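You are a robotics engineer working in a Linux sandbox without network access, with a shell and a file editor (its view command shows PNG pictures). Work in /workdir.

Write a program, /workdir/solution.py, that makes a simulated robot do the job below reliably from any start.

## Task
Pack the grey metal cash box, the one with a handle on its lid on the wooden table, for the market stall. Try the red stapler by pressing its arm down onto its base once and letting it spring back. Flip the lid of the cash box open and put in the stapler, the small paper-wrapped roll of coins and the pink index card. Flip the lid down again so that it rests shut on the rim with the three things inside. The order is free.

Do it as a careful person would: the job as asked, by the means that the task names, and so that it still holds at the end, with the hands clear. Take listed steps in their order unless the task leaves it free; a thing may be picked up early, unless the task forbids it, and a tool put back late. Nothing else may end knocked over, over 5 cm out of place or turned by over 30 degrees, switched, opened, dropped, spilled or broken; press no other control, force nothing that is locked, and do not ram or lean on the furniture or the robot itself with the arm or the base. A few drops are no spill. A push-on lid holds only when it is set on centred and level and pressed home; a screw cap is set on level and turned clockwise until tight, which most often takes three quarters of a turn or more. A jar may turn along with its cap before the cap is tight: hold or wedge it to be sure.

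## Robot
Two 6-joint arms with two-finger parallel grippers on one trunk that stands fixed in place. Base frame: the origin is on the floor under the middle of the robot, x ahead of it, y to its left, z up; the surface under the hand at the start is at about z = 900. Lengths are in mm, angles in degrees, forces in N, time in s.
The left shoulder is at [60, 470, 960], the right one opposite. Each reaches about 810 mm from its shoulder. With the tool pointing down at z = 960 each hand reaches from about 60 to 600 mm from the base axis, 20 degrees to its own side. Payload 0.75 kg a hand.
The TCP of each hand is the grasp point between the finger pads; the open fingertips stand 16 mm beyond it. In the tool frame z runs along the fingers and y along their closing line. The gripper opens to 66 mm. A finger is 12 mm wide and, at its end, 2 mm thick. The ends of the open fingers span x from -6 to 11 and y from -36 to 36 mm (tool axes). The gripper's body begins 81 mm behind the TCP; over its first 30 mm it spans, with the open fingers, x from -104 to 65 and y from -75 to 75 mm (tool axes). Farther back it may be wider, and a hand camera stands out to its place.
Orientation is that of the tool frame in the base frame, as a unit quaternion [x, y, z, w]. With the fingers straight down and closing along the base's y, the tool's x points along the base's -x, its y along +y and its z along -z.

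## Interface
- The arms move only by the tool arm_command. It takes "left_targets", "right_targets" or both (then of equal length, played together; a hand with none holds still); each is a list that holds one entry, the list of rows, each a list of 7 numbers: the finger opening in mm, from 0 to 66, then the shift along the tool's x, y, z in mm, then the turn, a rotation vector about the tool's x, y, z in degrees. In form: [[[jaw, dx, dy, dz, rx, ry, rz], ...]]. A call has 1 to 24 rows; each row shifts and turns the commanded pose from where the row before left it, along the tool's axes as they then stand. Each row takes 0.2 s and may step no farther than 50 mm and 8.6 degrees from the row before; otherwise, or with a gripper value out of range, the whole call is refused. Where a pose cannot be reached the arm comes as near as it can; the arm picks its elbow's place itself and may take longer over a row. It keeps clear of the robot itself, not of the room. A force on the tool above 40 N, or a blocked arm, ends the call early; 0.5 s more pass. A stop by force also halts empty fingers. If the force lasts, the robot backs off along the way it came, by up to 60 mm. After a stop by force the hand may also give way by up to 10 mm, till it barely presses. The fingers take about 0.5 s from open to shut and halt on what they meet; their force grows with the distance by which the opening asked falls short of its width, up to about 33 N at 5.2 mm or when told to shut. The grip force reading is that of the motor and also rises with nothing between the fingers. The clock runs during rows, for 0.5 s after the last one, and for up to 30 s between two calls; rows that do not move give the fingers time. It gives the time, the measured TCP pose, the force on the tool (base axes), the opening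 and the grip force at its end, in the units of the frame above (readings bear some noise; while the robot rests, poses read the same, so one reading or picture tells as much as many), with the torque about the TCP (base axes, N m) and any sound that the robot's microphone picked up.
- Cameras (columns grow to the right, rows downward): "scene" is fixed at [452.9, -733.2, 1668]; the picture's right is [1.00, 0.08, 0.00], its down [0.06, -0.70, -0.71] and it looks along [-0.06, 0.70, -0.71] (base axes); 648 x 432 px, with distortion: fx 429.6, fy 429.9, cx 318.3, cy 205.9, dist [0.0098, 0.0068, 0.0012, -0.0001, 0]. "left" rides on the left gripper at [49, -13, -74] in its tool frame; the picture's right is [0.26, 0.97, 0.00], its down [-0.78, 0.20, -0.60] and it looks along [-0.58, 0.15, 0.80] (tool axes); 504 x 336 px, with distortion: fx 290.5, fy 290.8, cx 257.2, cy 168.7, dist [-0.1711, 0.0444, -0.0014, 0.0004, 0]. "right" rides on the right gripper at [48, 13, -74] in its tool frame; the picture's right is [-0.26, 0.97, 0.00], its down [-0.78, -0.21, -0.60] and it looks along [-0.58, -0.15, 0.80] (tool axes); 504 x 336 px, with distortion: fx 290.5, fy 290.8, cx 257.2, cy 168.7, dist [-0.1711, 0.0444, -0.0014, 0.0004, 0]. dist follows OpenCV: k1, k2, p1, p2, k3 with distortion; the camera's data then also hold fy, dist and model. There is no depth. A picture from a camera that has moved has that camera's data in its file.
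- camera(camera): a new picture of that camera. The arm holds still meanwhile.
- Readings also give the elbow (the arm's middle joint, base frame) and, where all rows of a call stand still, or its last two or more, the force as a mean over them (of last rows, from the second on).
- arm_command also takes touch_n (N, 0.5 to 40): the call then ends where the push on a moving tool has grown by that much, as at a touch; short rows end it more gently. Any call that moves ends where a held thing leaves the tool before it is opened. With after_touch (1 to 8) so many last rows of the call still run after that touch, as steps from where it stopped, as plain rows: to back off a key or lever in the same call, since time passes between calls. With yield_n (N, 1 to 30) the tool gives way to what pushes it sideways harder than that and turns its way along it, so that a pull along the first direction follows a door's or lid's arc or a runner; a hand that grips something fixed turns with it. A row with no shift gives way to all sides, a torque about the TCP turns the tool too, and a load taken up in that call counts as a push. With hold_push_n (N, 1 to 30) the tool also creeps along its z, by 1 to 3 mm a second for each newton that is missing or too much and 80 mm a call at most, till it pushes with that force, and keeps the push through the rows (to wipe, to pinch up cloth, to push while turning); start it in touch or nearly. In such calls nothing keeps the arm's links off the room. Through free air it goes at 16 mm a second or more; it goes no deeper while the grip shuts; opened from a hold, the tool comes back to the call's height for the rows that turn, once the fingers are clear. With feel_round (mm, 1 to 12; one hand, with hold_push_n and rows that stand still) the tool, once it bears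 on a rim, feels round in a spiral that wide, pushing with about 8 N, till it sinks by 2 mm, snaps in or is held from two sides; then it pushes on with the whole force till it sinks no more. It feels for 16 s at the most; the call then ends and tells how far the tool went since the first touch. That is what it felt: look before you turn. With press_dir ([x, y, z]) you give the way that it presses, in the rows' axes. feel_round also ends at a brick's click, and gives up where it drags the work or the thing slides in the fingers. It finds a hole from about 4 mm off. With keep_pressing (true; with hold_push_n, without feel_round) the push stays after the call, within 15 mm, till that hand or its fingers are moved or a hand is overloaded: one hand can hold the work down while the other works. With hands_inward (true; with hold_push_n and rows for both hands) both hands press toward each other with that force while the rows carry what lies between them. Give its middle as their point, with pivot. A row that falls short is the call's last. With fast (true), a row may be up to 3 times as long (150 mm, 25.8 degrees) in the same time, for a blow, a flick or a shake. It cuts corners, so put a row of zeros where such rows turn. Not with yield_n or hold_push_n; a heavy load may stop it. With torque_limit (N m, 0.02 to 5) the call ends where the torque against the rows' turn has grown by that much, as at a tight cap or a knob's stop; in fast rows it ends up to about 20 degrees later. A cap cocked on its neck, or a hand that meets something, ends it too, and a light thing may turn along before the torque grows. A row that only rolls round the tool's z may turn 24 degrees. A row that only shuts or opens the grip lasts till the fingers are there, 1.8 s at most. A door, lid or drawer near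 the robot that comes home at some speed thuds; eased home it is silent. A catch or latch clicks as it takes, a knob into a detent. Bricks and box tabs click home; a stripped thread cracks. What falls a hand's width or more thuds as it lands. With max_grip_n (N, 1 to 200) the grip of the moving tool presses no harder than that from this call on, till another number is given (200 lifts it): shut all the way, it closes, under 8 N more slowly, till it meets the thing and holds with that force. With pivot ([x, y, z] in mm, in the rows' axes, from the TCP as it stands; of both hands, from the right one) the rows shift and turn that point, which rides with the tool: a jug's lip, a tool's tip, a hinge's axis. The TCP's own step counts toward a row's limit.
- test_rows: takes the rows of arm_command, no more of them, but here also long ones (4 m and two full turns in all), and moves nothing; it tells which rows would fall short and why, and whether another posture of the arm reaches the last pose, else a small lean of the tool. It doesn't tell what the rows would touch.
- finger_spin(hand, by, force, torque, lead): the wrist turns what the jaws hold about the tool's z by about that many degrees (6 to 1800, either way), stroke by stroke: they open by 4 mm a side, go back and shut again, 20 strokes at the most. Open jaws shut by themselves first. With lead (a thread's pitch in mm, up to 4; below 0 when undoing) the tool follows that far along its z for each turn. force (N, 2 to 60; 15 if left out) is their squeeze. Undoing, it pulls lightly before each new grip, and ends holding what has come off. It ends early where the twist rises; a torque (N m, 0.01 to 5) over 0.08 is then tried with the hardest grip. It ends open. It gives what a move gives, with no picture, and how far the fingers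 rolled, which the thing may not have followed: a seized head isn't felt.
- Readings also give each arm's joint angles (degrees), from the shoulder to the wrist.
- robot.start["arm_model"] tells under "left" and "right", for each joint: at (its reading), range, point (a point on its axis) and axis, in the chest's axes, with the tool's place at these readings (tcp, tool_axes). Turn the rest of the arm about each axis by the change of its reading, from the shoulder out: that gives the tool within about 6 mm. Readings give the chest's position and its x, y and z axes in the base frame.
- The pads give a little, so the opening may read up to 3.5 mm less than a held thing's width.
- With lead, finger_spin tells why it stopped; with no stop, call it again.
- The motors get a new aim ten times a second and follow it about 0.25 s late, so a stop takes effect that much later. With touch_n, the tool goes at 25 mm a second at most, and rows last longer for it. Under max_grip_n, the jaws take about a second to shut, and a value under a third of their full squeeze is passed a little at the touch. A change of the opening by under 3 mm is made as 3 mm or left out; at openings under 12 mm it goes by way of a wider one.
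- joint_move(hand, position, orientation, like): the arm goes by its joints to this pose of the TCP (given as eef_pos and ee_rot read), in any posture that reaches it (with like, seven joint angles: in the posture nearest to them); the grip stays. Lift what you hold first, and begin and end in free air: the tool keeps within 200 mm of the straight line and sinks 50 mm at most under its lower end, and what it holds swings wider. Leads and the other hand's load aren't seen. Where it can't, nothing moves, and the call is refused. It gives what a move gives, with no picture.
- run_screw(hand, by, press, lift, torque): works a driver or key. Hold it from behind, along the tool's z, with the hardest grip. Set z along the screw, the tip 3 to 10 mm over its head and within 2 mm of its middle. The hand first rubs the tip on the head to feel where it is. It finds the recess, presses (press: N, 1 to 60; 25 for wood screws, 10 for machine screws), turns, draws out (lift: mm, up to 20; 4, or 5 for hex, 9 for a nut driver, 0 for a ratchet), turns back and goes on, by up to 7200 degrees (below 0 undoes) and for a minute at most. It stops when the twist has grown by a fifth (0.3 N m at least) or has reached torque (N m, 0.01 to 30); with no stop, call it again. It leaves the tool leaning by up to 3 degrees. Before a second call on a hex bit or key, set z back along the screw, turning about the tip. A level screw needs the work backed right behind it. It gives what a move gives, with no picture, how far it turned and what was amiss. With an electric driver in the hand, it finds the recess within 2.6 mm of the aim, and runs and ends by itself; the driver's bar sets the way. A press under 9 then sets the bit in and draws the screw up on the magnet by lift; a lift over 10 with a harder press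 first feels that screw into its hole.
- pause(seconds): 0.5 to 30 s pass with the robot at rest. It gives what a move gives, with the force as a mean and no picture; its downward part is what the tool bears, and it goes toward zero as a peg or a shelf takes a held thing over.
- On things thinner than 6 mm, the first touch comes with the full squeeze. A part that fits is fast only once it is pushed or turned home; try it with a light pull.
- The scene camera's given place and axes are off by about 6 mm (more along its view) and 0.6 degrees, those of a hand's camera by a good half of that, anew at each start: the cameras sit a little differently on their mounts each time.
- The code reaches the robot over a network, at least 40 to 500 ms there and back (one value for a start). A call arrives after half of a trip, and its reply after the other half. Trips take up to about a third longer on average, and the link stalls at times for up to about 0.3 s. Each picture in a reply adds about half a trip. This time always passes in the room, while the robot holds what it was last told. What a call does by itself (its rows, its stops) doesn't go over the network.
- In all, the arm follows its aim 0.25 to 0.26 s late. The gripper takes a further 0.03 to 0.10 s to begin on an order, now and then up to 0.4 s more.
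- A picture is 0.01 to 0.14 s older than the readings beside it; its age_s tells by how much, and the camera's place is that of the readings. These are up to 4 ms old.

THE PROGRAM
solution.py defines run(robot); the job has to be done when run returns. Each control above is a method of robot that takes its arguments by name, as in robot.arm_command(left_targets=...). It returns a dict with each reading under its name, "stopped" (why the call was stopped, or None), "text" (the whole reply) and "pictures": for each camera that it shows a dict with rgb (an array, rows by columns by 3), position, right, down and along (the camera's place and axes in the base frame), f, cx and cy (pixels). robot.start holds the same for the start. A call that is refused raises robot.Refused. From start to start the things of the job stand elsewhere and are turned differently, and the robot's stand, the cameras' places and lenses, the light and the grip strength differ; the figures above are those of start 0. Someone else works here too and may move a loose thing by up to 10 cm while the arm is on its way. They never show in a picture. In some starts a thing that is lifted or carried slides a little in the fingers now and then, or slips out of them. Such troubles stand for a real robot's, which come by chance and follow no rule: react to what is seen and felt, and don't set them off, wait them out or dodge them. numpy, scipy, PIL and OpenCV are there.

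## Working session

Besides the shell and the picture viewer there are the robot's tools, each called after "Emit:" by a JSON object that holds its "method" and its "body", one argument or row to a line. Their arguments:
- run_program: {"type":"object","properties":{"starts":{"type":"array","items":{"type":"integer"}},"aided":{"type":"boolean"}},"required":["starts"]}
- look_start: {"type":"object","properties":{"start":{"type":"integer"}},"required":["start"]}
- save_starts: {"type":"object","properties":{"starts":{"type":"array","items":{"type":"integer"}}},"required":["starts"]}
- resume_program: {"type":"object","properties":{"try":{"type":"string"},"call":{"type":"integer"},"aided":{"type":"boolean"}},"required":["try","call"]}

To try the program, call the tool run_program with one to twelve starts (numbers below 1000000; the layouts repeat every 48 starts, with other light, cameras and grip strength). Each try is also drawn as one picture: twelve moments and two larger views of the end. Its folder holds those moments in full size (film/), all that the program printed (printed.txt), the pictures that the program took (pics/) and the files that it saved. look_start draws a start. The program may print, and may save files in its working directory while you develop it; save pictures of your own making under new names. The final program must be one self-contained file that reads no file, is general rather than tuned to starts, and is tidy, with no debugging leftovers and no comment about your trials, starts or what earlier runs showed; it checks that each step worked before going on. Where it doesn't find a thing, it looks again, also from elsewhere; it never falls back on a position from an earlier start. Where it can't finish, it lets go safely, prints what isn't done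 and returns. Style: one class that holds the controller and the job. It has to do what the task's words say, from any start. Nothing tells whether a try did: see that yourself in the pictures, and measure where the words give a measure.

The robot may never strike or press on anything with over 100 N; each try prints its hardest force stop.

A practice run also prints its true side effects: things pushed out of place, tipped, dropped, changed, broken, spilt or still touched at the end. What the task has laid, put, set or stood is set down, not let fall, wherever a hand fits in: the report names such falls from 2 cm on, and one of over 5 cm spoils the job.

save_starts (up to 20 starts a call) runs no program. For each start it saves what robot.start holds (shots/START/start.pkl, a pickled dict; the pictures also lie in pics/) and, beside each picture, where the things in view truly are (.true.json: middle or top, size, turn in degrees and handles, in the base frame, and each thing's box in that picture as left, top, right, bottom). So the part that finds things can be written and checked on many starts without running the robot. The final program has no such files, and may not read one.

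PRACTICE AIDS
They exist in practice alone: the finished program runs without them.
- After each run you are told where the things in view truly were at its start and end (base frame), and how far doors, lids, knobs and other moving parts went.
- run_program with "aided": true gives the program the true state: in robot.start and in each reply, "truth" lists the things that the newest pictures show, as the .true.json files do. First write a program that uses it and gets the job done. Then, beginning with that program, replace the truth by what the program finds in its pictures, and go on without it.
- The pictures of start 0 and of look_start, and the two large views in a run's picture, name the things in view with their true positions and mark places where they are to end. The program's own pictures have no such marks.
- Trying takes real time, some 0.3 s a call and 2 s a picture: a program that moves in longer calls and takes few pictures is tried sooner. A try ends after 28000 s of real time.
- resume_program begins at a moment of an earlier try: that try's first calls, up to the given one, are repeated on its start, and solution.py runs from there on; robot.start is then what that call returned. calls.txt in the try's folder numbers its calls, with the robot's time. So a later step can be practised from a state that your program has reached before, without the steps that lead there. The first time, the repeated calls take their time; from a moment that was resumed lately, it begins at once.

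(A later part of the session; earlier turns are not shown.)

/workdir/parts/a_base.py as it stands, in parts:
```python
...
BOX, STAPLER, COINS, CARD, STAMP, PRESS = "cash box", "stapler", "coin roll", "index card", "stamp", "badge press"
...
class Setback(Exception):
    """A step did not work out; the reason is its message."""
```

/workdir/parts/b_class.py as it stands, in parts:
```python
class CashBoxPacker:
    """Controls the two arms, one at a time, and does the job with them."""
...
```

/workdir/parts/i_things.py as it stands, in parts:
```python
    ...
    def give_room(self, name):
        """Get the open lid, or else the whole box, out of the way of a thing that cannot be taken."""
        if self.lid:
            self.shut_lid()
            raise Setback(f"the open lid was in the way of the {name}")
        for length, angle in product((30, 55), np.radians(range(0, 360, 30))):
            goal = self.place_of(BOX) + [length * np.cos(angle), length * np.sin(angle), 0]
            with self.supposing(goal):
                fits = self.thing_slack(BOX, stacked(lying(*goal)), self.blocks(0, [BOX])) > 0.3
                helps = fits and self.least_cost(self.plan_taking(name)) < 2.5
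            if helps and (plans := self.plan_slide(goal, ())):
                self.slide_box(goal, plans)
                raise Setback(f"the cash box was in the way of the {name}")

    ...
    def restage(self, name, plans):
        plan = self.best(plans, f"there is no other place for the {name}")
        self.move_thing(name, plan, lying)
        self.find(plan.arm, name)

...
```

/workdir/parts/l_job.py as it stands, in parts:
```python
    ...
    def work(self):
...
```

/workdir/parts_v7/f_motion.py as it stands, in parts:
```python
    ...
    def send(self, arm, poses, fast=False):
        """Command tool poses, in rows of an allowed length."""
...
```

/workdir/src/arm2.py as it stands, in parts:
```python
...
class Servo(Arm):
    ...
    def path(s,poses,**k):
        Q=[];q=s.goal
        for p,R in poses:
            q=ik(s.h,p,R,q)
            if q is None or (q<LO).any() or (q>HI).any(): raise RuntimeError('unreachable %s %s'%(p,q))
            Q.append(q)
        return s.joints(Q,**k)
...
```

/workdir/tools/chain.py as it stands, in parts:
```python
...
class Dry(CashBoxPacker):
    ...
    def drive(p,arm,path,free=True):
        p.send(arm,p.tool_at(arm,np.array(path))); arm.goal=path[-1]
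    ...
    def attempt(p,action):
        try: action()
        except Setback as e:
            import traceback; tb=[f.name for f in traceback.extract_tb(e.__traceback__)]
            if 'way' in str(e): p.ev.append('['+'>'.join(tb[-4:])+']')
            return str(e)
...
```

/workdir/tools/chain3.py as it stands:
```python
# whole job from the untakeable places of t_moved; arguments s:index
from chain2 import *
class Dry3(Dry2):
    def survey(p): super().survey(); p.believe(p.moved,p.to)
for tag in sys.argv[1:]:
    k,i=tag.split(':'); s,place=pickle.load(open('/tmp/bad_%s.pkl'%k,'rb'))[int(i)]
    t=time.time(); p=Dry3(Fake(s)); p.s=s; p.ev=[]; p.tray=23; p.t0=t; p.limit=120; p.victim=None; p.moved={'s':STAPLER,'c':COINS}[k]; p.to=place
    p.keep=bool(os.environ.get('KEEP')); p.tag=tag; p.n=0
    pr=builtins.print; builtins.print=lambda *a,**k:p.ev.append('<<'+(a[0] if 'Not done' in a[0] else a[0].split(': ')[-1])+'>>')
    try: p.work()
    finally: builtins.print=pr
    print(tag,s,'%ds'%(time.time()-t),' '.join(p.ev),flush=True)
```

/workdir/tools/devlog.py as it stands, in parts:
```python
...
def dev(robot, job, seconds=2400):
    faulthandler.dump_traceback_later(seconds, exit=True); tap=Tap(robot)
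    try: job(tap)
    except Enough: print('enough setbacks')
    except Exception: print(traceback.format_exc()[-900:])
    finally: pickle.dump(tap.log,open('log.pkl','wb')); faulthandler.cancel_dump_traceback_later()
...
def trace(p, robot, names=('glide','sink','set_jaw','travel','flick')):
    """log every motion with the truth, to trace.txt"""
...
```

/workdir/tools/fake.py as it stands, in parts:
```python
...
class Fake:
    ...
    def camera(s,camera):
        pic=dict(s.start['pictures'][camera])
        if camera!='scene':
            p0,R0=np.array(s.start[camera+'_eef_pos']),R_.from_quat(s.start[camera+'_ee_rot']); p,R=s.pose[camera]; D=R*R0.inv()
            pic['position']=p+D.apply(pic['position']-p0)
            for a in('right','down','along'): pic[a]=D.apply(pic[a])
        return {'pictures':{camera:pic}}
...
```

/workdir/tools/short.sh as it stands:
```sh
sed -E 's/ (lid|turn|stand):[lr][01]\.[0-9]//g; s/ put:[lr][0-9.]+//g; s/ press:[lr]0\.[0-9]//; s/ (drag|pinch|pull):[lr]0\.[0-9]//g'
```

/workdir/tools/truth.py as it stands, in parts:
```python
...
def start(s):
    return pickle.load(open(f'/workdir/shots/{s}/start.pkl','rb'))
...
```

```bash
cd /workdir/tools; sh short.sh < /tmp/m2.txt | sed -E 's/ (stage|pack|turn|press|lid|stand|pull):[lr][0-2]\.[0-9]//g; s/the cash box was in the way of the/BOXWAY/g; s/there is no other place for the/NOPLACE/g' | cut -c1-330
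```

```text
Traceback (most recent call last):
  File "/workdir/tools/chain3.py", line 10, in <module>
    try: p.work()
         ~~~~~~^^
  File "<string>", line 2019, in work
  File "/workdir/tools/chain.py", line 36, in attempt
    try: action()
         ~~~~~~^^
  File "/workdir/tools/chain.py", line 26, in try_stapler
    try: super().try_stapler()
         ~~~~~~~~~~~~~~~~~~~^^
  File "<string>", line 1341, in try_stapler
  File "/workdir/tools/chain.py", line 32, in best
    q=CashBoxPacker.best(plans,complaint)
  File "<string>", line 1014, in best
AttributeError: 'str' object has no attribute 'slack'
Traceback (most recent call last):
  File "/workdir/tools/chain3.py", line 10, in <module>
    try: p.work()
         ~~~~~~^^
  File "<string>", line 2019, in work
  File "/workdir/tools/chain.py", line 36, in attempt
    try: action()
         ~~~~~~^^
  File "/workdir/tools/chain.py", line 26, in try_stapler
    try: super().try_stapler()
         ~~~~~~~~~~~~~~~~~~~^^
  File "<string>", line 1341, in try_stapler
  File "/workdir/tools/chain.py", line 32, in best
    q=CashBoxPacker.best(plans,complaint)
  File "<string>", line 1014, in best
AttributeError: 'str' object has no attribute 'slack'
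Traceback (most recent call last):
  File "/workdir/tools/chain3.py", line 10, in <module>
    try: p.work()
         ~~~~~~^^
  File "<string>", line 2019, in work
  File "/workdir/tools/chain.py", line 36, in attempt
    try: action()
         ~~~~~~^^
  File "/workdir/tools/chain.py", line 26, in try_stapler
    try: super().try_stapler()
         ~~~~~~~~~~~~~~~~~~~^^
  File "<string>", line 1341, in try_stapler
  File "/workdir/tools/chain.py", line 32, in best
    q=CashBoxPacker.best(plans,complaint)
  File "<string>", line 1014, in best
AttributeError: 'str' object has no attribute 'slack'
Traceback (most recent call last):
  File "/workdir/tools/chain3.py", line 10, in <module>
    try: p.work()
         ~~~~~~^^
  File "<string>", line 2019, in work
  File "/workdir/tools/chain.py", line 36, in attempt
    try: action()
         ~~~~~~^^
  File "/workdir/tools/chain.py", line 26, in try_stapler
    try: super().try_stapler()
         ~~~~~~~~~~~~~~~~~~~^^
  File "<string>", line 1341, in try_stapler
  File "/workdir/tools/chain.py", line 32, in best
    q=CashBoxPacker.best(plans,complaint)
  File "<string>", line 1014, in best
AttributeError: 'str' object has no attribute 'slack'
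Traceback (most recent call last):
  File "/workdir/tools/chain3.py", line 10, in <module>
    try: p.work()
         ~~~~~~^^
  File "<string>", line 2019, in work
  File "/workdir/tools/chain.py", line 36, in attempt
    try: action()
         ~~~~~~^^
  File "/workdir/tools/chain.py", line 26, in try_stapler
    try: super().try_stapler()
         ~~~~~~~~~~~~~~~~~~~^^
  File "<string>", line 1341, in try_stapler
  File "/workdir/tools/chain.py", line 32, in best
    q=CashBoxPacker.best(plans,complaint)
  File "<string>", line 1014, in best
AttributeError: 'str' object has no attribute 'slack'
Traceback (most recent call last):
  File "/workdir/tools/chain3.py", line 10, in <module>
    try: p.work()
         ~~~~~~^^
  File "<string>", line 2019, in work
  File "/workdir/tools/chain.py", line 36, in attempt
    try: action()
         ~~~~~~^^
  File "/workdir/tools/chain.py", line 26, in try_stapler
    try: super().try_stapler()
         ~~~~~~~~~~~~~~~~~~~^^
  File "<string>", line 1341, in try_stapler
  File "/workdir/tools/chain.py", line 32, in best
    q=CashBoxPacker.best(plans,complaint)
  File "<string>", line 1014, in best
AttributeError: 'str' object has no attribute 'slack'
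Traceback (most recent call last):
  File "/workdir/tools/chain3.py", line 10, in <module>
    try: p.work()
         ~~~~~~^^
  File "<string>", line 2019, in work
  File "/workdir/tools/chain.py", line 36, in attempt
    try: action()
         ~~~~~~^^
  File "/workdir/tools/chain.py", line 26, in try_stapler
    try: super().try_stapler()
         ~~~~~~~~~~~~~~~~~~~^^
  File "<string>", line 1341, in try_stapler
  File "/workdir/tools/chain.py", line 32, in best
    q=CashBoxPacker.best(plans,complaint)
  File "<string>", line 1014, in best
AttributeError: 'str' object has no attribute 'slack'
Traceback (most recent call last):
  File "/workdir/tools/chain3.py", line 10, in <module>
    try: p.work()
         ~~~~~~^^
  File "<string>", line 2019, in work
  File "/workdir/tools/chain.py", line 36, in attempt
    try: action()
         ~~~~~~^^
  File "/workdir/tools/chain.py", line 26, in try_stapler
    try: super().try_stapler()
         ~~~~~~~~~~~~~~~~~~~^^
  File "<string>", line 1341, in try_stapler
  File "/workdir/tools/chain.py", line 32, in best
    q=CashBoxPacker.best(plans,complaint)
  File "<string>", line 1014, in best
AttributeError: 'str' object has no attribute 'slack'
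Traceback (most recent call last):
  File "/workdir/tools/chain3.py", line 10, in <module>
    try: p.work()
         ~~~~~~^^
  File "<string>", line 2019, in work
  File "/workdir/tools/chain.py", line 36, in attempt
    try: action()
         ~~~~~~^^
  File "/workdir/tools/chain.py", line 26, in try_stapler
    try: super().try_stapler()
         ~~~~~~~~~~~~~~~~~~~^^
  File "<string>", line 1341, in try_stapler
  File "/workdir/tools/chain.py", line 32, in best
    q=CashBoxPacker.best(plans,complaint)
  File "<string>", line 1014, in best
AttributeError: 'str' object has no attribute 'slack'
Traceback (most recent call last):
  File "/workdir/tools/chain3.py", line 10, in <module>
    try: p.work()
         ~~~~~~^^
  File "<string>", line 2019, in work
  File "/workdir/tools/chain.py", line 36, in attempt
    try: action()
         ~~~~~~^^
  File "/workdir/tools/chain.py", line 26, in try_stapler
    try: super().try_stapler()
         ~~~~~~~~~~~~~~~~~~~^^
  File "<string>", line 1341, in try_stapler
  File "/workdir/tools/chain.py", line 32, in best
    q=CashBoxPacker.best(plans,complaint)
  File "<string>", line 1014, in best
AttributeError: 'str' object has no attribute 'slack'
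Traceback (most recent call last):
  File "/workdir/tools/chain3.py", line 10, in <module>
    try: p.work()
         ~~~~~~^^
  File "<string>", line 2019, in work
  File "/workdir/tools/chain.py", line 36, in attempt
    try: action()
         ~~~~~~^^
  File "/workdir/tools/chain.py", line 26, in try_stapler
    try: super().try_stapler()
         ~~~~~~~~~~~~~~~~~~~^^
  File "<string>", line 1341, in try_stapler
  File "/workdir/tools/chain.py", line 32, in best
    q=CashBoxPacker.best(plans,complaint)
  File "<string>", line 1014, in best
AttributeError: 'str' object has no attribute 'slack'
Traceback (most recent call last):
  File "/workdir/tools/chain3.py", line 10, in <module>
    try: p.work()
         ~~~~~~^^
  File "<string>", line 2019, in work
  File "/workdir/tools/chain.py", line 36, in attempt
    try: action()
         ~~~~~~^^
  File "/workdir/tools/chain.py", line 26, in try_stapler
    try: super().try_stapler()
         ~~~~~~~~~~~~~~~~~~~^^
  File "<string>", line 1341, in try_stapler
  File "/workdir/tools/chain.py", line 32, in best
    q=CashBoxPacker.best(plans,complaint)
  File "<string>", line 1014, in best
AttributeError: 'str' object has no attribute 'slack'
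Traceback (most recent call last):
  File "/workdir/tools/chain3.py", line 10, in <module>
    try: p.work()
         ~~~~~~^^
  File "<string>", line 2019, in work
  File "/workdir/tools/chain.py", line 36, in attempt
    try: action()
         ~~~~~~^^
  File "/workdir/tools/chain.py", line 26, in try_stapler
    try: super().try_stapler()
         ~~~~~~~~~~~~~~~~~~~^^
  File "<string>", line 1341, in try_stapler
  File "/workdir/tools/chain.py", line 32, in best
    q=CashBoxPacker.best(plans,complaint)
  File "<string>", line 1014, in best
AttributeError: 'str' object has no attribute 'slack'
Traceback (most recent call last):
  File "/workdir/tools/chain3.py", line 10, in <module>
    try: p.work()
         ~~~~~~^^
  File "<string>", line 2019, in work
  File "/workdir/tools/chain.py", line 36, in attempt
    try: action()
         ~~~~~~^^
  File "/workdir/tools/chain.py", line 26, in try_stapler
    try: super().try_stapler()
         ~~~~~~~~~~~~~~~~~~~^^
  File "<string>", line 1341, in try_stapler
  File "/workdir/tools/chain.py", line 32, in best
    q=CashBoxPacker.best(plans,complaint)
  File "<string>", line 1014, in best
AttributeError: 'str' object has no attribute 'slack'
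Traceback (most recent call last):
  File "/workdir/tools/chain3.py", line 10, in <module>
    try: p.work()
         ~~~~~~^^
  File "<string>", line 2019, in work
  File "/workdir/tools/chain.py", line 36, in attempt
    try: action()
         ~~~~~~^^
  File "/workdir/tools/chain.py", line 26, in try_stapler
    try: super().try_stapler()
         ~~~~~~~~~~~~~~~~~~~^^
  File "<string>", line 1341, in try_stapler
  File "/workdir/tools/chain.py", line 32, in best
    q=CashBoxPacker.best(plans,complaint)
  File "<string>", line 1014, in best
AttributeError: 'str' object has no attribute 'slack'
Traceback (most recent call last):
  File "/workdir/tools/chain3.py", line 10, in <module>
    try: p.work()
         ~~~~~~^^
  File "<string>", line 2019, in work
  File "/workdir/tools/chain.py", line 36, in attempt
    try: action()
         ~~~~~~^^
  File "/workdir/tools/chain.py", line 26, in try_stapler
    try: super().try_stapler()
         ~~~~~~~~~~~~~~~~~~~^^
  File "<string>", line 1341, in try_stapler
  File "/workdir/tools/chain.py", line 32, in best
    q=CashBoxPacker.best(plans,complaint)
  File "<string>", line 1014, in best
AttributeError: 'str' object has no attribute 'slack'
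Traceback (most recent call last):
  File "/workdir/tools/chain3.py", line 10, in <module>
    try: p.work()
         ~~~~~~^^
  File "<string>", line 2019, in work
  File "/workdir/tools/chain.py", line 36, in attempt
    try: action()
         ~~~~~~^^
  File "/workdir/tools/chain.py", line 26, in try_stapler
    try: super().try_stapler()
         ~~~~~~~~~~~~~~~~~~~^^
  File "<string>", line 1341, in try_stapler
  File "/workdir/tools/chain.py", line 32, in best
    q=CashBoxPacker.best(plans,complaint)
  File "<string>", line 1014, in best
AttributeError: 'str' object has no attribute 'slack'
Traceback (most recent call last):
  File "/workdir/tools/chain3.py", line 10, in <module>
    try: p.work()
         ~~~~~~^^
  File "<string>", line 2019, in work
  File "/workdir/tools/chain.py", line 36, in attempt
    try: action()
         ~~~~~~^^
  File "/workdir/tools/chain.py", line 26, in try_stapler
    try: super().try_stapler()
         ~~~~~~~~~~~~~~~~~~~^^
  File "<string>", line 1341, in try_stapler
  File "/workdir/tools/chain.py", line 32, in best
    q=CashBoxPacker.best(plans,complaint)
  File "<string>", line 1014, in best
AttributeError: 'str' object has no attribute 'slack'
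Traceback (most recent call last):
  File "/workdir/tools/chain3.py", line 10, in <module>
    try: p.work()
         ~~~~~~^^
  File "<string>", line 2019, in work
  File "/workdir/tools/chain.py", line 36, in attempt
    try: action()
         ~~~~~~^^
  File "/workdir/tools/chain.py", line 26, in try_stapler
    try: super().try_stapler()
         ~~~~~~~~~~~~~~~~~~~^^
  File "<string>", line 1341, in try_stapler
  File "/workdir/tools/chain.py", line 32, in best
    q=CashBoxPacker.best(plans,complaint)
  File "<string>", line 1014, in best
AttributeError: 'str' object has no attribute 'slack'
Traceback (most recent call last):
  File "/workdir/tools/chain3.py", line 10, in <module>
    try: p.work()
         ~~~~~~^^
  File "<string>", line 2019, in work
  File "/workdir/tools/chain.py", line 36, in attempt
    try: action()
         ~~~~~~^^
  File "/workdir/tools/chain.py", line 26, in try_stapler
    try: super().try_stapler()
         ~~~~~~~~~~~~~~~~~~~^^
  File "<string>", line 1341, in try_stapler
  File "/workdir/tools/chain.py", line 32, in best
    q=CashBoxPacker.best(plans,complaint)
  File "<string>", line 1014, in best
AttributeError: 'str' object has no attribute 'slack'
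Traceback (most recent call last):
  File "/workdir/tools/chain3.py", line 10, in <module>
    try: p.work()
         ~~~~~~^^
  File "<string>", line 2019, in work
  File "/workdir/tools/chain.py", line 36, in attempt
    try: action()
         ~~~~~~^^
  File "/workdir/tools/chain.py", line 26, in try_stapler
    try: super().try_stapler()
         ~~~~~~~~~~~~~~~~~~~^^
  File "<string>", line 1341, in try_stapler
  File "/workdir/tools/chain.py", line 32, in best
    q=CashBoxPacker.best(plans,complaint)
  File "<string>", line 1014, in best
AttributeError: 'str' object has no attribute 'slack'
Traceback (most recent call last):
  File "/workdir/tools/chain3.py", line 10, in <module>
    try: p.work()
         ~~~~~~^^
  File "<string>", line 2019, in work
  File "/workdir/tools/chain.py", line 36, in attempt
    try: action()
         ~~~~~~^^
  File "/workdir/tools/chain.py", line 26, in try_stapler
    try: super().try_stapler()
         ~~~~~~~~~~~~~~~~~~~^^
  File "<string>", line 1341, in try_stapler
  File "/workdir/tools/chain.py", line 32, in best
    q=CashBoxPacker.best(plans,complaint)
  File "<string>", line 1014, in best
AttributeError: 'str' object has no attribute 'slack'
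Traceback (most recent call last):
  File "/workdir/tools/chain3.py", line 10, in <module>
    try: p.work()
         ~~~~~~^^
  File "<string>", line 2019, in work
  File "/workdir/tools/chain.py", line 36, in attempt
    try: action()
         ~~~~~~^^
  File "/workdir/tools/chain.py", line 26, in try_stapler
    try: super().try_stapler()
         ~~~~~~~~~~~~~~~~~~~^^
  File "<string>", line 1341, in try_stapler
  File "/workdir/tools/chain.py", line 32, in best
    q=CashBoxPacker.best(plans,complaint)
  File "<string>", line 1014, in best
AttributeError: 'str' object has no attribute 'slack'
Traceback (most recent call last):
  File "/workdir/tools/chain3.py", line 10, in <module>
    try: p.work()
         ~~~~~~^^
  File "<string>", line 2019, in work
  File "/workdir/tools/chain.py", line 36, in attempt
    try: action()
         ~~~~~~^^
  File "/workdir/tools/chain.py", line 26, in try_stapler
    try: super().try_stapler()
         ~~~~~~~~~~~~~~~~~~~^^
  File "<string>", line 1341, in try_stapler
  File "/workdir/tools/chain.py", line 32, in best
    q=CashBoxPacker.best(plans,complaint)
  File "<string>", line 1014, in best
AttributeError: 'str' object has no attribute 'slack'
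Traceback (most recent call last):
  File "/workdir/tools/chain3.py", line 10, in <module>
    try: p.work()
         ~~~~~~^^
  File "<string>", line 2019, in work
  File "/workdir/tools/chain.py", line 36, in attempt
    try: action()
         ~~~~~~^^
  File "/workdir/tools/chain.py", line 26, in try_stapler
    try: super().try_stapler()
         ~~~~~~~~~~~~~~~~~~~^^
  File "<string>", line 1341, in try_stapler
  File "/workdir/tools/chain.py", line 32, in best
    q=CashBoxPacker.best(plans,complaint)
  File "<string>", line 1014, in best
AttributeError: 'str' object has no attribute 'slack'
Traceback (most recent call last):
  File "/workdir/tools/chain3.py", line 10, in <module>
    try: p.work()
         ~~~~~~^^
  File "<string>", line 2019, in work
  File "/workdir/tools/chain.py", line 36, in attempt
    try: action()
         ~~~~~~^^
  File "/workdir/tools/chain.py", line 26, in try_stapler
    try: super().try_stapler()
         ~~~~~~~~~~~~~~~~~~~^^
  File "<string>", line 1341, in try_stapler
  File "/workdir/tools/chain.py", line 32, in best
    q=CashBoxPacker.best(plans,complaint)
  File "<string>", line 1014, in best
AttributeError: 'str' object has no attribute 'slack'
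Traceback (most recent call last):
  File "/workdir/tools/chain3.py", line 10, in <module>
    try: p.work()
         ~~~~~~^^
  File "<string>", line 2019, in work
  File "/workdir/tools/chain.py", line 36, in attempt
    try: action()
         ~~~~~~^^
  File "/workdir/tools/chain.py", line 26, in try_stapler
    try: super().try_stapler()
         ~~~~~~~~~~~~~~~~~~~^^
  File "<string>", line 1341, in try_stapler
  File "/workdir/tools/chain.py", line 32, in best
    q=CashBoxPacker.best(plans,complaint)
  File "<string>", line 1014, in best
AttributeError: 'str' object has no attribute 'slack'
Traceback (most recent call last):
  File "/workdir/tools/chain3.py", line 10, in <module>
    try: p.work()
         ~~~~~~^^
  File "<string>", line 2019, in work
  File "/workdir/tools/chain.py", line 36, in attempt
    try: action()
         ~~~~~~^^
  File "/workdir/tools/chain.py", line 26, in try_stapler
    try: super().try_stapler()
         ~~~~~~~~~~~~~~~~~~~^^
  File "<string>", line 1341, in try_stapler
  File "/workdir/tools/chain.py", line 32, in best
    q=CashBoxPacker.best(plans,complaint)
  File "<string>", line 1014, in best
AttributeError: 'str' object has no attribute 'slack'
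Traceback (most recent call last):
  File "/workdir/tools/chain3.py", line 10, in <module>
    try: p.work()
         ~~~~~~^^
  File "<string>", line 2019, in work
  File "/workdir/tools/chain.py", line 36, in attempt
    try: action()
         ~~~~~~^^
  File "/workdir/tools/chain.py", line 26, in try_stapler
    try: super().try_stapler()
         ~~~~~~~~~~~~~~~~~~~^^
  File "<string>", line 1341, in try_stapler
  File "/workdir/tools/chain.py", line 32, in best
    q=CashBoxPacker.best(plans,complaint)
  File "<string>", line 1014, in best
AttributeError: 'str' object has no attribute 'slack'
Traceback (most recent call last):
  File "/workdir/tools/chain3.py", line 10, in <module>
    try: p.work()
         ~~~~~~^^
  File "<string>", line 2019, in work
  File "/workdir/tools/chain.py", line 36, in attempt
    try: action()
         ~~~~~~^^
  File "/workdir/tools/chain.py", line 26, in try_stapler
    try: super().try_stapler()
         ~~~~~~~~~~~~~~~~~~~^^
  File "<string>", line 1341, in try_stapler
  File "/workdir/tools/chain.py", line 32, in best
    q=CashBoxPacker.best(plans,complaint)
  File "<string>", line 1014, in best
AttributeError: 'str' object has no attribute 'slack'
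Traceback (most recent call last):
  File "/workdir/tools/chain3.py", line 10, in <module>
    try: p.work()
         ~~~~~~^^
  File "<string>", line 2019, in work
  File "/workdir/tools/chain.py", line 36, in attempt
    try: action()
         ~~~~~~^^
  File "/workdir/tools/chain.py", line 26, in try_stapler
    try: super().try_stapler()
         ~~~~~~~~~~~~~~~~~~~^^
  File "<string>", line 1341, in try_stapler
  File "/workdir/tools/chain.py", line 32, in best
    q=CashBoxPacker.best(plans,complaint)
  File "<string>", line 1014, in best
AttributeError: 'str' object has no attribute 'slack'
Traceback (most recent call last):
  File "/workdir/tools/chain3.py", line 10, in <module>
    try: p.work()
         ~~~~~~^^
  File "<string>", line 2019, in work
  File "/workdir/tools/chain.py", line 36, in attempt
    try: action()
         ~~~~~~^^
  File "/workdir/tools/chain.py", line 26, in try_stapler
    try: super().try_stapler()
         ~~~~~~~~~~~~~~~~~~~^^
  File "<string>", line 1341, in try_stapler
  File "/workdir/tools/chain.py", line 32, in best
    q=CashBoxPacker.best(plans,complaint)
  File "<string>", line 1014, in best
AttributeError: 'str' object has no attribute 'slack'
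Traceback (most recent call last):
  File "/workdir/tools/chain3.py", line 10, in <module>
    try: p.work()
         ~~~~~~^^
  File "<string>", line 2019, in work
  File "/workdir/tools/chain.py", line 36, in attempt
    try: action()
         ~~~~~~^^
  File "/workdir/tools/chain.py", line 26, in try_stapler
    try: super().try_stapler()
         ~~~~~~~~~~~~~~~~~~~^^
  File "<string>", line 1341, in try_stapler
  File "/workdir/tools/chain.py", line 32, in best
    q=CashBoxPacker.best(plans,complaint)
  File "<string>", line 1014, in best
AttributeError: 'str' object has no attribute 'slack'
Traceback (most recent call last):
  File "/workdir/tools/chain3.py", line 10, in <module>
    try: p.work()
         ~~~~~~^^
  File "<string>", line 2019, in work
  File "/workdir/tools/chain.py", line 36, in attempt
    try: action()
         ~~~~~~^^
  File "/workdir/tools/chain.py", line 26, in try_stapler
    try: super().try_stapler()
         ~~~~~~~~~~~~~~~~~~~^^
  File "<string>", line 1341, in try_stapler
  File "/workdir/tools/chain.py", line 32, in best
    q=CashBoxPacker.best(plans,complaint)
  File "<string>", line 1014, in best
AttributeError: 'str' object has no attribute 'slack'
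Traceback (most recent call last):
  File "/workdir/tools/chain3.py", line 10, in <module>
    try: p.work()
         ~~~~~~^^
  File "<string>", line 2019, in work
  File "/workdir/tools/chain.py", line 36, in attempt
    try: action()
         ~~~~~~^^
  File "/workdir/tools/chain.py", line 26, in try_stapler
    try: super().try_stapler()
         ~~~~~~~~~~~~~~~~~~~^^
  File "<string>", line 1341, in try_stapler
  File "/workdir/tools/chain.py", line 32, in best
    q=CashBoxPacker.best(plans,complaint)
  File "<string>", line 1014, in best
AttributeError: 'str' object has no attribute 'slack'
Traceback (most recent call last):
  File "/workdir/tools/chain3.py", line 10, in <module>
    try: p.work()
         ~~~~~~^^
  File "<string>", line 2019, in work
  File "/workdir/tools/chain.py", line 36, in attempt
    try: action()
         ~~~~~~^^
  File "/workdir/tools/chain.py", line 26, in try_stapler
    try: super().try_stapler()
         ~~~~~~~~~~~~~~~~~~~^^
  File "<string>", line 1341, in try_stapler
  File "/workdir/tools/chain.py", line 32, in best
    q=CashBoxPacker.best(plans,complaint)
  File "<string>", line 1014, in best
AttributeError: 'str' object has no attribute 'slack'
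Traceback (most recent call last):
  File "/workdir/tools/chain3.py", line 10, in <module>
    try: p.work()
         ~~~~~~^^
  File "<string>", line 2019, in work
  File "/workdir/tools/chain.py", line 36, in attempt
    try: action()
         ~~~~~~^^
  File "/workdir/tools/chain.py", line 26, in try_stapler
    try: super().try_stapler()
         ~~~~~~~~~~~~~~~~~~~^^
  File "<string>", line 1341, in try_stapler
  File "/workdir/tools/chain.py", line 32, in best
    q=CashBoxPacker.best(plans,complaint)
  File "<string>", line 1014, in best
AttributeError: 'str' object has no attribute 'slack'
Traceback (most recent call last):
  File "/workdir/tools/chain3.py", line 10, in <module>
    try: p.work()
         ~~~~~~^^
  File "<string>", line 2019, in work
  File "/workdir/tools/chain.py", line 36, in attempt
    try: action()
         ~~~~~~^^
  File "/workdir/tools/chain.py", line 26, in try_stapler
    try: super().try_stapler()
         ~~~~~~~~~~~~~~~~~~~^^
  File "<string>", line 1341, in try_stapler
  File "/workdir/tools/chain.py", line 32, in best
    q=CashBoxPacker.best(plans,complaint)
  File "<string>", line 1014, in best
AttributeError: 'str' object has no attribute 'slack'
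Traceback (most recent call last):
  File "/workdir/tools/chain3.py", line 10, in <module>
    try: p.work()
         ~~~~~~^^
  File "<string>", line 2019, in work
  File "/workdir/tools/chain.py", line 36, in attempt
    try: action()
         ~~~~~~^^
  File "/workdir/tools/chain.py", line 26, in try_stapler
    try: super().try_stapler()
         ~~~~~~~~~~~~~~~~~~~^^
  File "<string>", line 1341, in try_stapler
  File "/workdir/tools/chain.py", line 32, in best
    q=CashBoxPacker.best(plans,complaint)
  File "<string>", line 1014, in best
AttributeError: 'str' object has no attribute 'slack'
Traceback (most recent call last):
  File "/workdir/tools/chain3.py", line 10, in <module>
    try: p.work()
         ~~~~~~^^
  File "<string>", line 2019, in work
  File "/workdir/tools/chain.py", line 36, in attempt
    try: action()
         ~~~~~~^^
  File "/workdir/tools/chain.py", line 26, in try_stapler
    try: super().try_stapler()
         ~~~~~~~~~~~~~~~~~~~^^
  File "<string>", line 1341, in try_stapler
  File "/workdir/tools/chain.py", line 32, in best
    q=CashBoxPacker.best(plans,complaint)
  File "<string>", line 1014, in best
AttributeError: 'str' object has no attribute 'slack'
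Traceback (most recent call last):
  File "/workdir/tools/chain3.py", line 10, in <module>
    try: p.work()
         ~~~~~~^^
  File "<string>", line 2019, in work
  File "/workdir/tools/chain.py", line 36, in attempt
    try: action()
         ~~~~~~^^
  File "/workdir/tools/chain.py", line 26, in try_stapler
    try: super().try_stapler()
         ~~~~~~~~~~~~~~~~~~~^^
  File "<string>", line 1341, in try_stapler
  File "/workdir/tools/chain.py", line 32, in best
    q=CashBoxPacker.best(plans,complaint)
  File "<string>", line 1014, in best
AttributeError: 'str' object has no attribute 'slack'
Traceback (most recent call last):
  File "/workdir/tools/chain3.py", line 10, in <module>
    try: p.work()
         ~~~~~~^^
  File "<string>", line 2019, in work
  File "/workdir/tools/chain.py", line 36, in attempt
    try: action()
         ~~~~~~^^
  File "/workdir/tools/chain.py", line 26, in try_stapler
    try: super().try_stapler()
         ~~~~~~~~~~~~~~~~~~~^^
  File "<string>", line 1341, in try_stapler
  File "/workdir/tools/chain.py", line 32, in best
    q=CashBoxPacker.best(plans,complaint)
  File "<string>", line 1014, in best
AttributeError: 'str' object has no attribute 'slack'
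Traceback (most recent call last):
  File "/workdir/tools/chain3.py", line 10, in <module>
    try: p.work()
         ~~~~~~^^
  File "<string>", line 2019, in work
  File "/workdir/tools/chain.py", line 36, in attempt
    try: action()
         ~~~~~~^^
  File "/workdir/tools/chain.py", line 26, in try_stapler
    try: super().try_stapler()
         ~~~~~~~~~~~~~~~~~~~^^
  File "<string>", line 1341, in try_stapler
  File "/workdir/tools/chain.py", line 32, in best
    q=CashBoxPacker.best(plans,complaint)
  File "<string>", line 1014, in best
AttributeError: 'str' object has no attribute 'slack'
Traceback (most recent call last):
  File "/workdir/tools/chain3.py", line 10, in <module>
    try: p.work()
         ~~~~~~^^
  File "<string>", line 2019, in work
  File "/workdir/tools/chain.py", line 36, in attempt
    try: action()
         ~~~~~~^^
  File "/workdir/tools/chain.py", line 26, in try_stapler
    try: super().try_stapler()
         ~~~~~~~~~~~~~~~~~~~^^
  File "<string>", line 1341, in try_stapler
  File "/workdir/tools/chain.py", line 32, in best
    q=CashBoxPacker.best(plans,complaint)
  File "<string>", line 1014, in best
AttributeError: 'str' object has no attribute 'slack'
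Traceback (most recent call last):
  File "/workdir/tools/chain3.py", line 10, in <module>
    try: p.work()
         ~~~~~~^^
  File "<string>", line 2019, in work
  File "/workdir/tools/chain.py", line 36, in attempt
    try: action()
         ~~~~~~^^
  File "/workdir/tools/chain.py", line 26, in try_stapler
    try: super().try_stapler()
         ~~~~~~~~~~~~~~~~~~~^^
  File "<string>", line 1341, in try_stapler
  File "/workdir/tools/chain.py", line 32, in best
    q=CashBoxPacker.best(plans,complaint)
  File "<string>", line 1014, in best
AttributeError: 'str' object has no attribute 'slack'
Traceback (most recent call last):
  File "/workdir/tools/chain3.py", line 10, in <module>
    try: p.work()
         ~~~~~~^^
  File "<string>", line 2019, in work
  File "/workdir/tools/chain.py", line 36, in attempt
    try: action()
         ~~~~~~^^
  File "/workdir/tools/chain.py", line 26, in try_stapler
    try: super().try_stapler()
         ~~~~~~~~~~~~~~~~~~~^^
  File "<string>", line 1341, in try_stapler
  File "/workdir/tools/chain.py", line 32, in best
    q=CashBoxPacker.best(plans,complaint)
  File "<string>", line 1014, in best
AttributeError: 'str' object has no attribute 'slack'
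Traceback (most recent call last):
  File "/workdir/tools/chain3.py", line 10, in <module>
    try: p.work()
         ~~~~~~^^
  File "<string>", line 2019, in work
  File "/workdir/tools/chain.py", line 36, in attempt
    try: action()
         ~~~~~~^^
  File "/workdir/tools/chain.py", line 26, in try_stapler
    try: super().try_stapler()
         ~~~~~~~~~~~~~~~~~~~^^
  File "<string>", line 1341, in try_stapler
  File "/workdir/tools/chain.py", line 32, in best
    q=CashBoxPacker.best(plans,complaint)
  File "<string>", line 1014, in best
AttributeError: 'str' object has no attribute 'slack'
Traceback (most recent call last):
  File "/workdir/tools/chain3.py", line 10, in <module>
    try: p.work()
         ~~~~~~^^
  File "<string>", line 2019, in work
  File "/workdir/tools/chain.py", line 36, in attempt
    try: action()
         ~~~~~~^^
  File "/workdir/tools/chain.py", line 26, in try_stapler
    try: super().try_stapler()
         ~~~~~~~~~~~~~~~~~~~^^
  File "<string>", line 1341, in try_stapler
  File "/workdir/tools/chain.py", line 32, in best
    q=CashBoxPacker.best(plans,complaint)
  File "<string>", line 1014, in best
AttributeError: 'str' object has no attribute 'slack'
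```

```bash
cd /workdir/tools; export OMP_NUM_THREADS=1; sed -i 's/q=CashBoxPacker.best(plans,complaint)/q=super().best(plans,complaint)/' chain.py
cat > shorter.sh <<'E'
grep -E '^[sc0-9]+:' | sed -E 's/ (stage|pack|turn|press|lid|stand|pull|put|drag|pinch|the box cannot be moved):[lr][0-2]\.[0-9]//g; s/the cash box was in the way of the/BOXWAY/g; s/the open lid was in the way of the/LIDWAY/g; s/there is no other place for the/NOPLACE/g; s/ \[attempt[^]]*\]//g; s/ASIDE/A/g; s/ stapler\./ s/g; s/ coin roll\./ c/g' | cut -c1-${1:-220}
E
python3 chain3.py s:0 2>&1 | tail -3 | cut -c1-400
(for i in $(seq 0 41); do echo s:$i; done; for i in $(seq 0 5); do echo c:$i; done) | xargs -P2 -n1 timeout 400 python3 chain3.py > /tmp/m2.txt 2>&1; grep -c TIMEOUT /tmp/m2.txt
```

```text
s:0 1 43s press:l0.4 stand:l0.7 turn:l0.5 lid:l0.1 ASIDE(stap) MOVE(0,-30,0) stand:r0.8 [make_room>set_aside>set_aside>give_room] <<the cash box was in the way of the stapler.>> stand:l0.9 turn:r0.7 lid:l0.1 ASIDE(stap) put:l0.2 stage:l1.4 MOVE(-54,51,1) turn:r0.7 lid:l0.1 drag:l0.3 pinch:l0.0 stand:l0.2 pack:r3.7 pack:l0.6 pull:l0.3 MOVE(36,-3,-4) turn:l0.5
Still running in the background as job /tmp/bash_jobs.1000/348dc2d3bbc7 (pid 9643).
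```

```bash
cd /workdir/tools; for r in 040_start49 040_start84 041_start74 042_start82 042_start88 042_start93; do echo == $r; grep -B4 -A1 -E 'SETBACK.*(left the|slipped)' ../runs/$r/trace.txt | sed -e 's/  */ /g' | cut -c1-150 | head -14; done
```

```text
== 040_start49
162 set_jaw r [ 430 -285 919] e [ 0 -1 0] F [15 2 0] el75 w 24.6 coin[417,-268,913,-51,0] 
163 glide r [ 431 -284 987] e [ 0 0 -3] F [ -1 -1 -11] el68 w 24.6 coin[417,-267,980,-51,0] 
163 >> put t=307 cpu=34 real=516
164 travel r [ 496 -254 1026] e [0 0 0] F [ 0 0 -2] el64 w 0.0 coin[504,-251,912,5,0] stopped in row 12 (right hand): the held thing left the tool
164 << SETBACK put stopped in row 12 (right hand): the held thing left the tool; the commanded pose is now the measured one
164 << SETBACK pack stopped in row 12 (right hand): the held thing left the tool; the commanded pose is now the measured one
164 >> recover t=311 cpu=34 real=524
== 040_start84
123 set_jaw l [266 259 916] e [1 0 1] F [ 3 -12 -2] el119 w 1.1 inde[315,309,907,47,6] 
124 glide l [ 308 260 1004] e [-1 1 -1] F [ 0 0 -10] el114 w 0.9 inde[356,311,990,47,12] 
124 >> put t=205 cpu=25 real=344
125 travel l [ 301 -47 1047] e [0 0 0] F [0 0 1] el84 w 0.0 cash[409,-14,926,-23,0] inde[464,-67,931,-31,157] lid-0.0 thud, click stopped in row 15 (l
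125 << SETBACK put stopped in row 15 (left hand): the held thing left the tool; the commanded pose is now the measured one
125 << SETBACK pack stopped in row 15 (left hand): the held thing left the tool; the commanded pose is now the measured one
125 >> recover t=209 cpu=26 real=354
== 041_start74
193 see l None False cash[-4.5 -9.5 -0.5] lid 105.0
194 glide l [374 186 917] e [0 0 0] F [-8 7 4] el141 w 55.9 
195 set_jaw l [375 185 917] e [ 1 -1 1] F [-7 6 4] el141 w 2.2 inde[414,127,907,97,5] 
196 glide l [ 411 188 1006] e [1 1 0] F [ 1 1 -10] el130 w 0.5 inde[448,133,982,96,18] 
196 << SETBACK take the index card has slipped from the fingers
196 << SETBACK pack the index card has slipped from the fingers
196 >> recover t=379 cpu=47 real=604
== 042_start82
102 see r None False cash[-2.9 -1.1 -0.1] lid 105.0
103 glide r [260 194 915] e [-1 0 1] F [ -4 -19 4] el71 w 55.9 
104 set_jaw r [261 194 915] e [-1 0 1] F [ -5 -15 4] el71 w 0.3 inde[314,246,907,50,6] 
105 glide r [ 304 194 1005] e [0 0 2] F [-1 0 -8] el65 w 0.0 inde[359,247,996,50,7] 
105 << SETBACK take the index card has slipped from the fingers
105 << SETBACK pack the index card has slipped from the fingers
105 >> recover t=195 cpu=20 real=273
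--
182 see r coin roll True cash[-0.3 1.3 0.9] coin[ 2.5 -1.2 0.3] lid 105.0
183 glide r [ 334 -229 920] e [2 0 0] F [16 8 -2] el89 w 36.9 
184 set_jaw r [ 333 -228 921] e [1 1 1] F [16 10 0] el89 w 25.0 coin[321,-230,913,-159,0] 
185 glide r [ 333 -228 992] e [0 0 0] F [-5 -2 -2] el81 w 0.0 coin[317,-220,912,-163,62] stopped in row 8 (right hand): the held thing left the tool;
185 << SETBACK take stopped in row 8 (right hand): the held thing left the tool; the commanded pose is now the measured one
185 << SETBACK pack stopped in row 8 (right hand): the held thing left the tool; the commanded pose is now the measured one
== 042_start88
128 see r None False cash[ 4.1 -1.9 1. ] lid 105.0
129 glide r [367 -30 924] e [ 2 -2 1] F [ 2 -2 10] el69 w 37.2 
130 set_jaw r [367 -28 924] e [2 0 1] F [ 8 4 10] el69 w 23.4 coin[358,-25,913,2,2] 
131 glide r [366 -28 992] e [0 0 0] F [-2 -2 -1] el60 w 0.0 coin[365,-17,912,-2,62] stopped in row 7 (right hand): the held thing left the tool;
131 << SETBACK take stopped in row 7 (right hand): the held thing left the tool; the commanded pose is now the measured one
131 << SETBACK pack stopped in row 7 (right hand): the held thing left the tool; the commanded pose is now the measured one
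131 >> recover t=251 cpu=28 real=373
== 042_start93
182 see r coin roll True coin[-7.8 3.6 0.8] cash[-8.3 3.8 0.5] lid 105.0
183 glide r [ 329 -285 921] e [-1 1 1] F [12 13 -2] el98 w 37.0 
184 set_jaw r [ 329 -286 921] e [0 1 1] F [12 12 0] el98 w 25.2 coin[331,-296,913,-140,0] 
185 glide r [ 330 -286 990] e [0 0 0] F [-2 -3 -1] el90 w 0.0 coin[339,-305,912,-142,118] stopped in row 8 (right hand): the held thing left the tool;
185 << SETBACK take stopped in row 8 (right hand): the held thing left the tool; the commanded pose is now the measured one
185 << SETBACK pack stopped in row 8 (right hand): the held thing left the tool; the commanded pose is now the measured one
185 >> recover t=300 cpu=35 real=488
```

```bash
cd /workdir; cat tools/devlog.py; cat > exp/drop.py <<'E'
def run(robot):
    def job(robot):
        t=time.process_time(); p=CashBoxPacker(robot); trace(p,robot)
        rng=np.random.default_rng(int(robot.start['pictures']['scene']['rgb'].sum()))
        due=set(DROPS); drive=p.drive
        def dropping(arm,path,free=True):
            if arm.load in due and len(path)>4 and sys._getframe(1).f_code.co_name=='travel':
                due.remove(arm.load); k=max(1,int(rng.uniform(0,0.85)*len(path)))
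                drive(arm,path[:k],False); arm.jaw=arm.width+10; p.send(arm,[arm.command]*3); arm.jaw=0; p.send(arm,[arm.command]*2)
                T={t['name']:t for t in robot.camera(camera='scene')['truth']}.get(arm.load)
                print('DROP',arm.load,'call',len(robot.log),'width',arm.width,T and (np.round(T['centre']),T.get('tilt')))
                raise Setback('injected')
            drive(arm,path,free)
        p.drive=dropping; p.work()
        print('calls',len(robot.log),'t',int(robot.last['time']),'cpu',int(time.process_time()-t))
    dev(robot,job,3000)
import sys
DROPS=[STAPLER,CARD,COINS]
E
```

```text
import pickle, faulthandler, traceback, time
np.set_printoptions(precision=1, suppress=True, linewidth=200)
T0=time.time(); LIMIT=12
class Enough(Exception): pass
class Tap:
    def __init__(s, robot): s.robot=robot; s.start=robot.start; s.Refused=robot.Refused; s.log=[('start',{},robot.start)]; s.last=robot.start; s.truth={t['name']:t for t in robot.start.get('truth',[])}
    def __getattr__(s, name):
        def call(**k):
            r=getattr(s.robot,name)(**k); s.log.append((name,k,r))
            if name!='camera': s.last=r
            s.truth.update({t['name']:t for t in r.get('truth',[])})
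            return r
        return call
def dev(robot, job, seconds=2400):
    faulthandler.dump_traceback_later(seconds, exit=True); tap=Tap(robot)
    try: job(tap)
    except Enough: print('enough setbacks')
    except Exception: print(traceback.format_exc()[-900:])
    finally: pickle.dump(tap.log,open('log.pkl','wb')); faulthandler.cancel_dump_traceback_later()
TN={BOX:'cash box',STAPLER:'stapler',COINS:'coin roll',CARD:'index card',STAMP:'rubber stamp'}
def trace(p, robot, names=('glide','sink','set_jaw','travel','flick')):
    """log every motion with the truth, to trace.txt"""
    out=open('trace.txt','w'); depth=[0]; p.out=out
    def say(*a): print(len(robot.log)-1,*a,file=out,flush=True)
    def tr(n):
        t=robot.truth.get(TN.get(n)); return None if t is None else np.array([*t['centre'],t['yaw'],t.get('tilt',0)])
    last={}
    def wrap(name):
        f=getattr(p,name)
        def g(arm,*a,**k):
            depth[0]+=1
            try: return f(arm,*a,**k)
            finally:
                depth[0]-=1; r=robot.last; T=robot.truth; s=''
                now={n[:4]:tr(n).astype(int).tolist() for n in TN if tr(n) is not None}
                now.update(lid=T.get('cash box lid',{}).get('now'),arm=T.get('stapler arm',{}).get('now'))
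                for n,v in now.items():
                    if last.get(n)!=v: s+=' %s%s'%(n,str(v).replace(', ',','))
                last.update(now)
                if depth[0]==0 or s or r.get('heard'): say(' '*depth[0]+name,arm.name[0],p.tool(arm)[:3,3].round().astype(int),'e',(p.tool(arm)-p.tool_at(arm,arm.goal))[:3,3].round().astype(int),'F',np.round(r[arm.name+'_ft_force']).astype(int),'el%d'%arm.read[2],'w',arm.width,s,r.get('heard',''),(r.get('stopped') or '')[:60])
        setattr(p,name,g)
    for n in names: wrap(n)
    ob=p.observe
    def observe(view,wanted=None):
        shown=ob(view,wanted); s=''
        for n in {wanted or BOX,BOX}:
            t=tr(n)
            if t is not None:
                e=p.place_of(n)-[t[0],t[1],t[3]+180]; e[2]=wrapped(e[2],p.things[n].period if n!=BOX else 360); s+=' %s%s'%(n[:4],e)
        say('  see',view.name[0],wanted,shown,s,'lid',p.lid); return shown
    p.observe=observe
    def step(name):
        f=getattr(p,name)
        def g(*a,**k):
            say('>>',name,*[x if isinstance(x,str) else x.round() if isinstance(x,np.ndarray) and x.size<4 else '' for x in a],'t=%d cpu=%d real=%d'%(robot.last['time'],time.process_time(),time.time()-T0))
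            if name in SAVED: save(p,robot)
            if name=='recover':
                depth.append(1)
                if len(depth)>LIMIT+1: raise Enough()
            try: return f(*a,**k)
            except Setback as e: say('<< SETBACK',name,e); raise
        setattr(p,name,g)
    for n in ('survey','try_stapler','pack','open_lid','slide_box','set_aside','drag_card','take','put','shut_lid','press_home','recover','rediscover','inspect','park'): step(n)
    def tell(name):
        f=getattr(p,name)
        def g(*a):
            r=f(*a); say('  ',name,r,'true lid',robot.truth.get('cash box lid',{}).get('now')); return r
        setattr(p,name,g)
    for n in ('seam_shows','lid_shows_shut','overlap','likeness'): tell(n)
    at=p.attempt
    def attempt(action):
        def g():
            try: action()
            except (ValueError,IndexError,cv2.error): print(traceback.format_exc()[-700:]); raise
        return at(g)
    p.attempt=attempt
    me=p.measure_edge
    def measure_edge(*a):
        me(*a); t=tr(STAMP); c=tr(CARD)
        if t is not None and c is not None: say('  edge %.1f, card inside %.1f true %.1f'%(p.edge,p.place_of(CARD)[0]-p.edge,c[0]-t[0]+60))
    p.measure_edge=measure_edge
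SAVED=('try_stapler','open_lid','pack','shut_lid','slide_box')
def save(p, robot, name='state'):
    keep={k:v for k,v in vars(p).items() if k not in('robot','out') and not callable(v)}
    pickle.dump((keep,robot.truth),open('%s_%d.pkl'%(name,len(robot.log)-1),'wb'))
def restore(robot, path):
    p=CashBoxPacker.__new__(CashBoxPacker); keep,truth=pickle.load(open(path,'rb')); vars(p).update(keep); p.robot=robot
    robot.truth={**truth,**robot.truth}; p.note(robot.start); return p
def true_place(robot,n):
    t=robot.truth[TN[n]]; return np.array([*t['centre'][:2],t['yaw']+180])
def go_on(p):
    p.anchor=p.anchor; sv=p.survey; p.survey=lambda:None; p.work()
```

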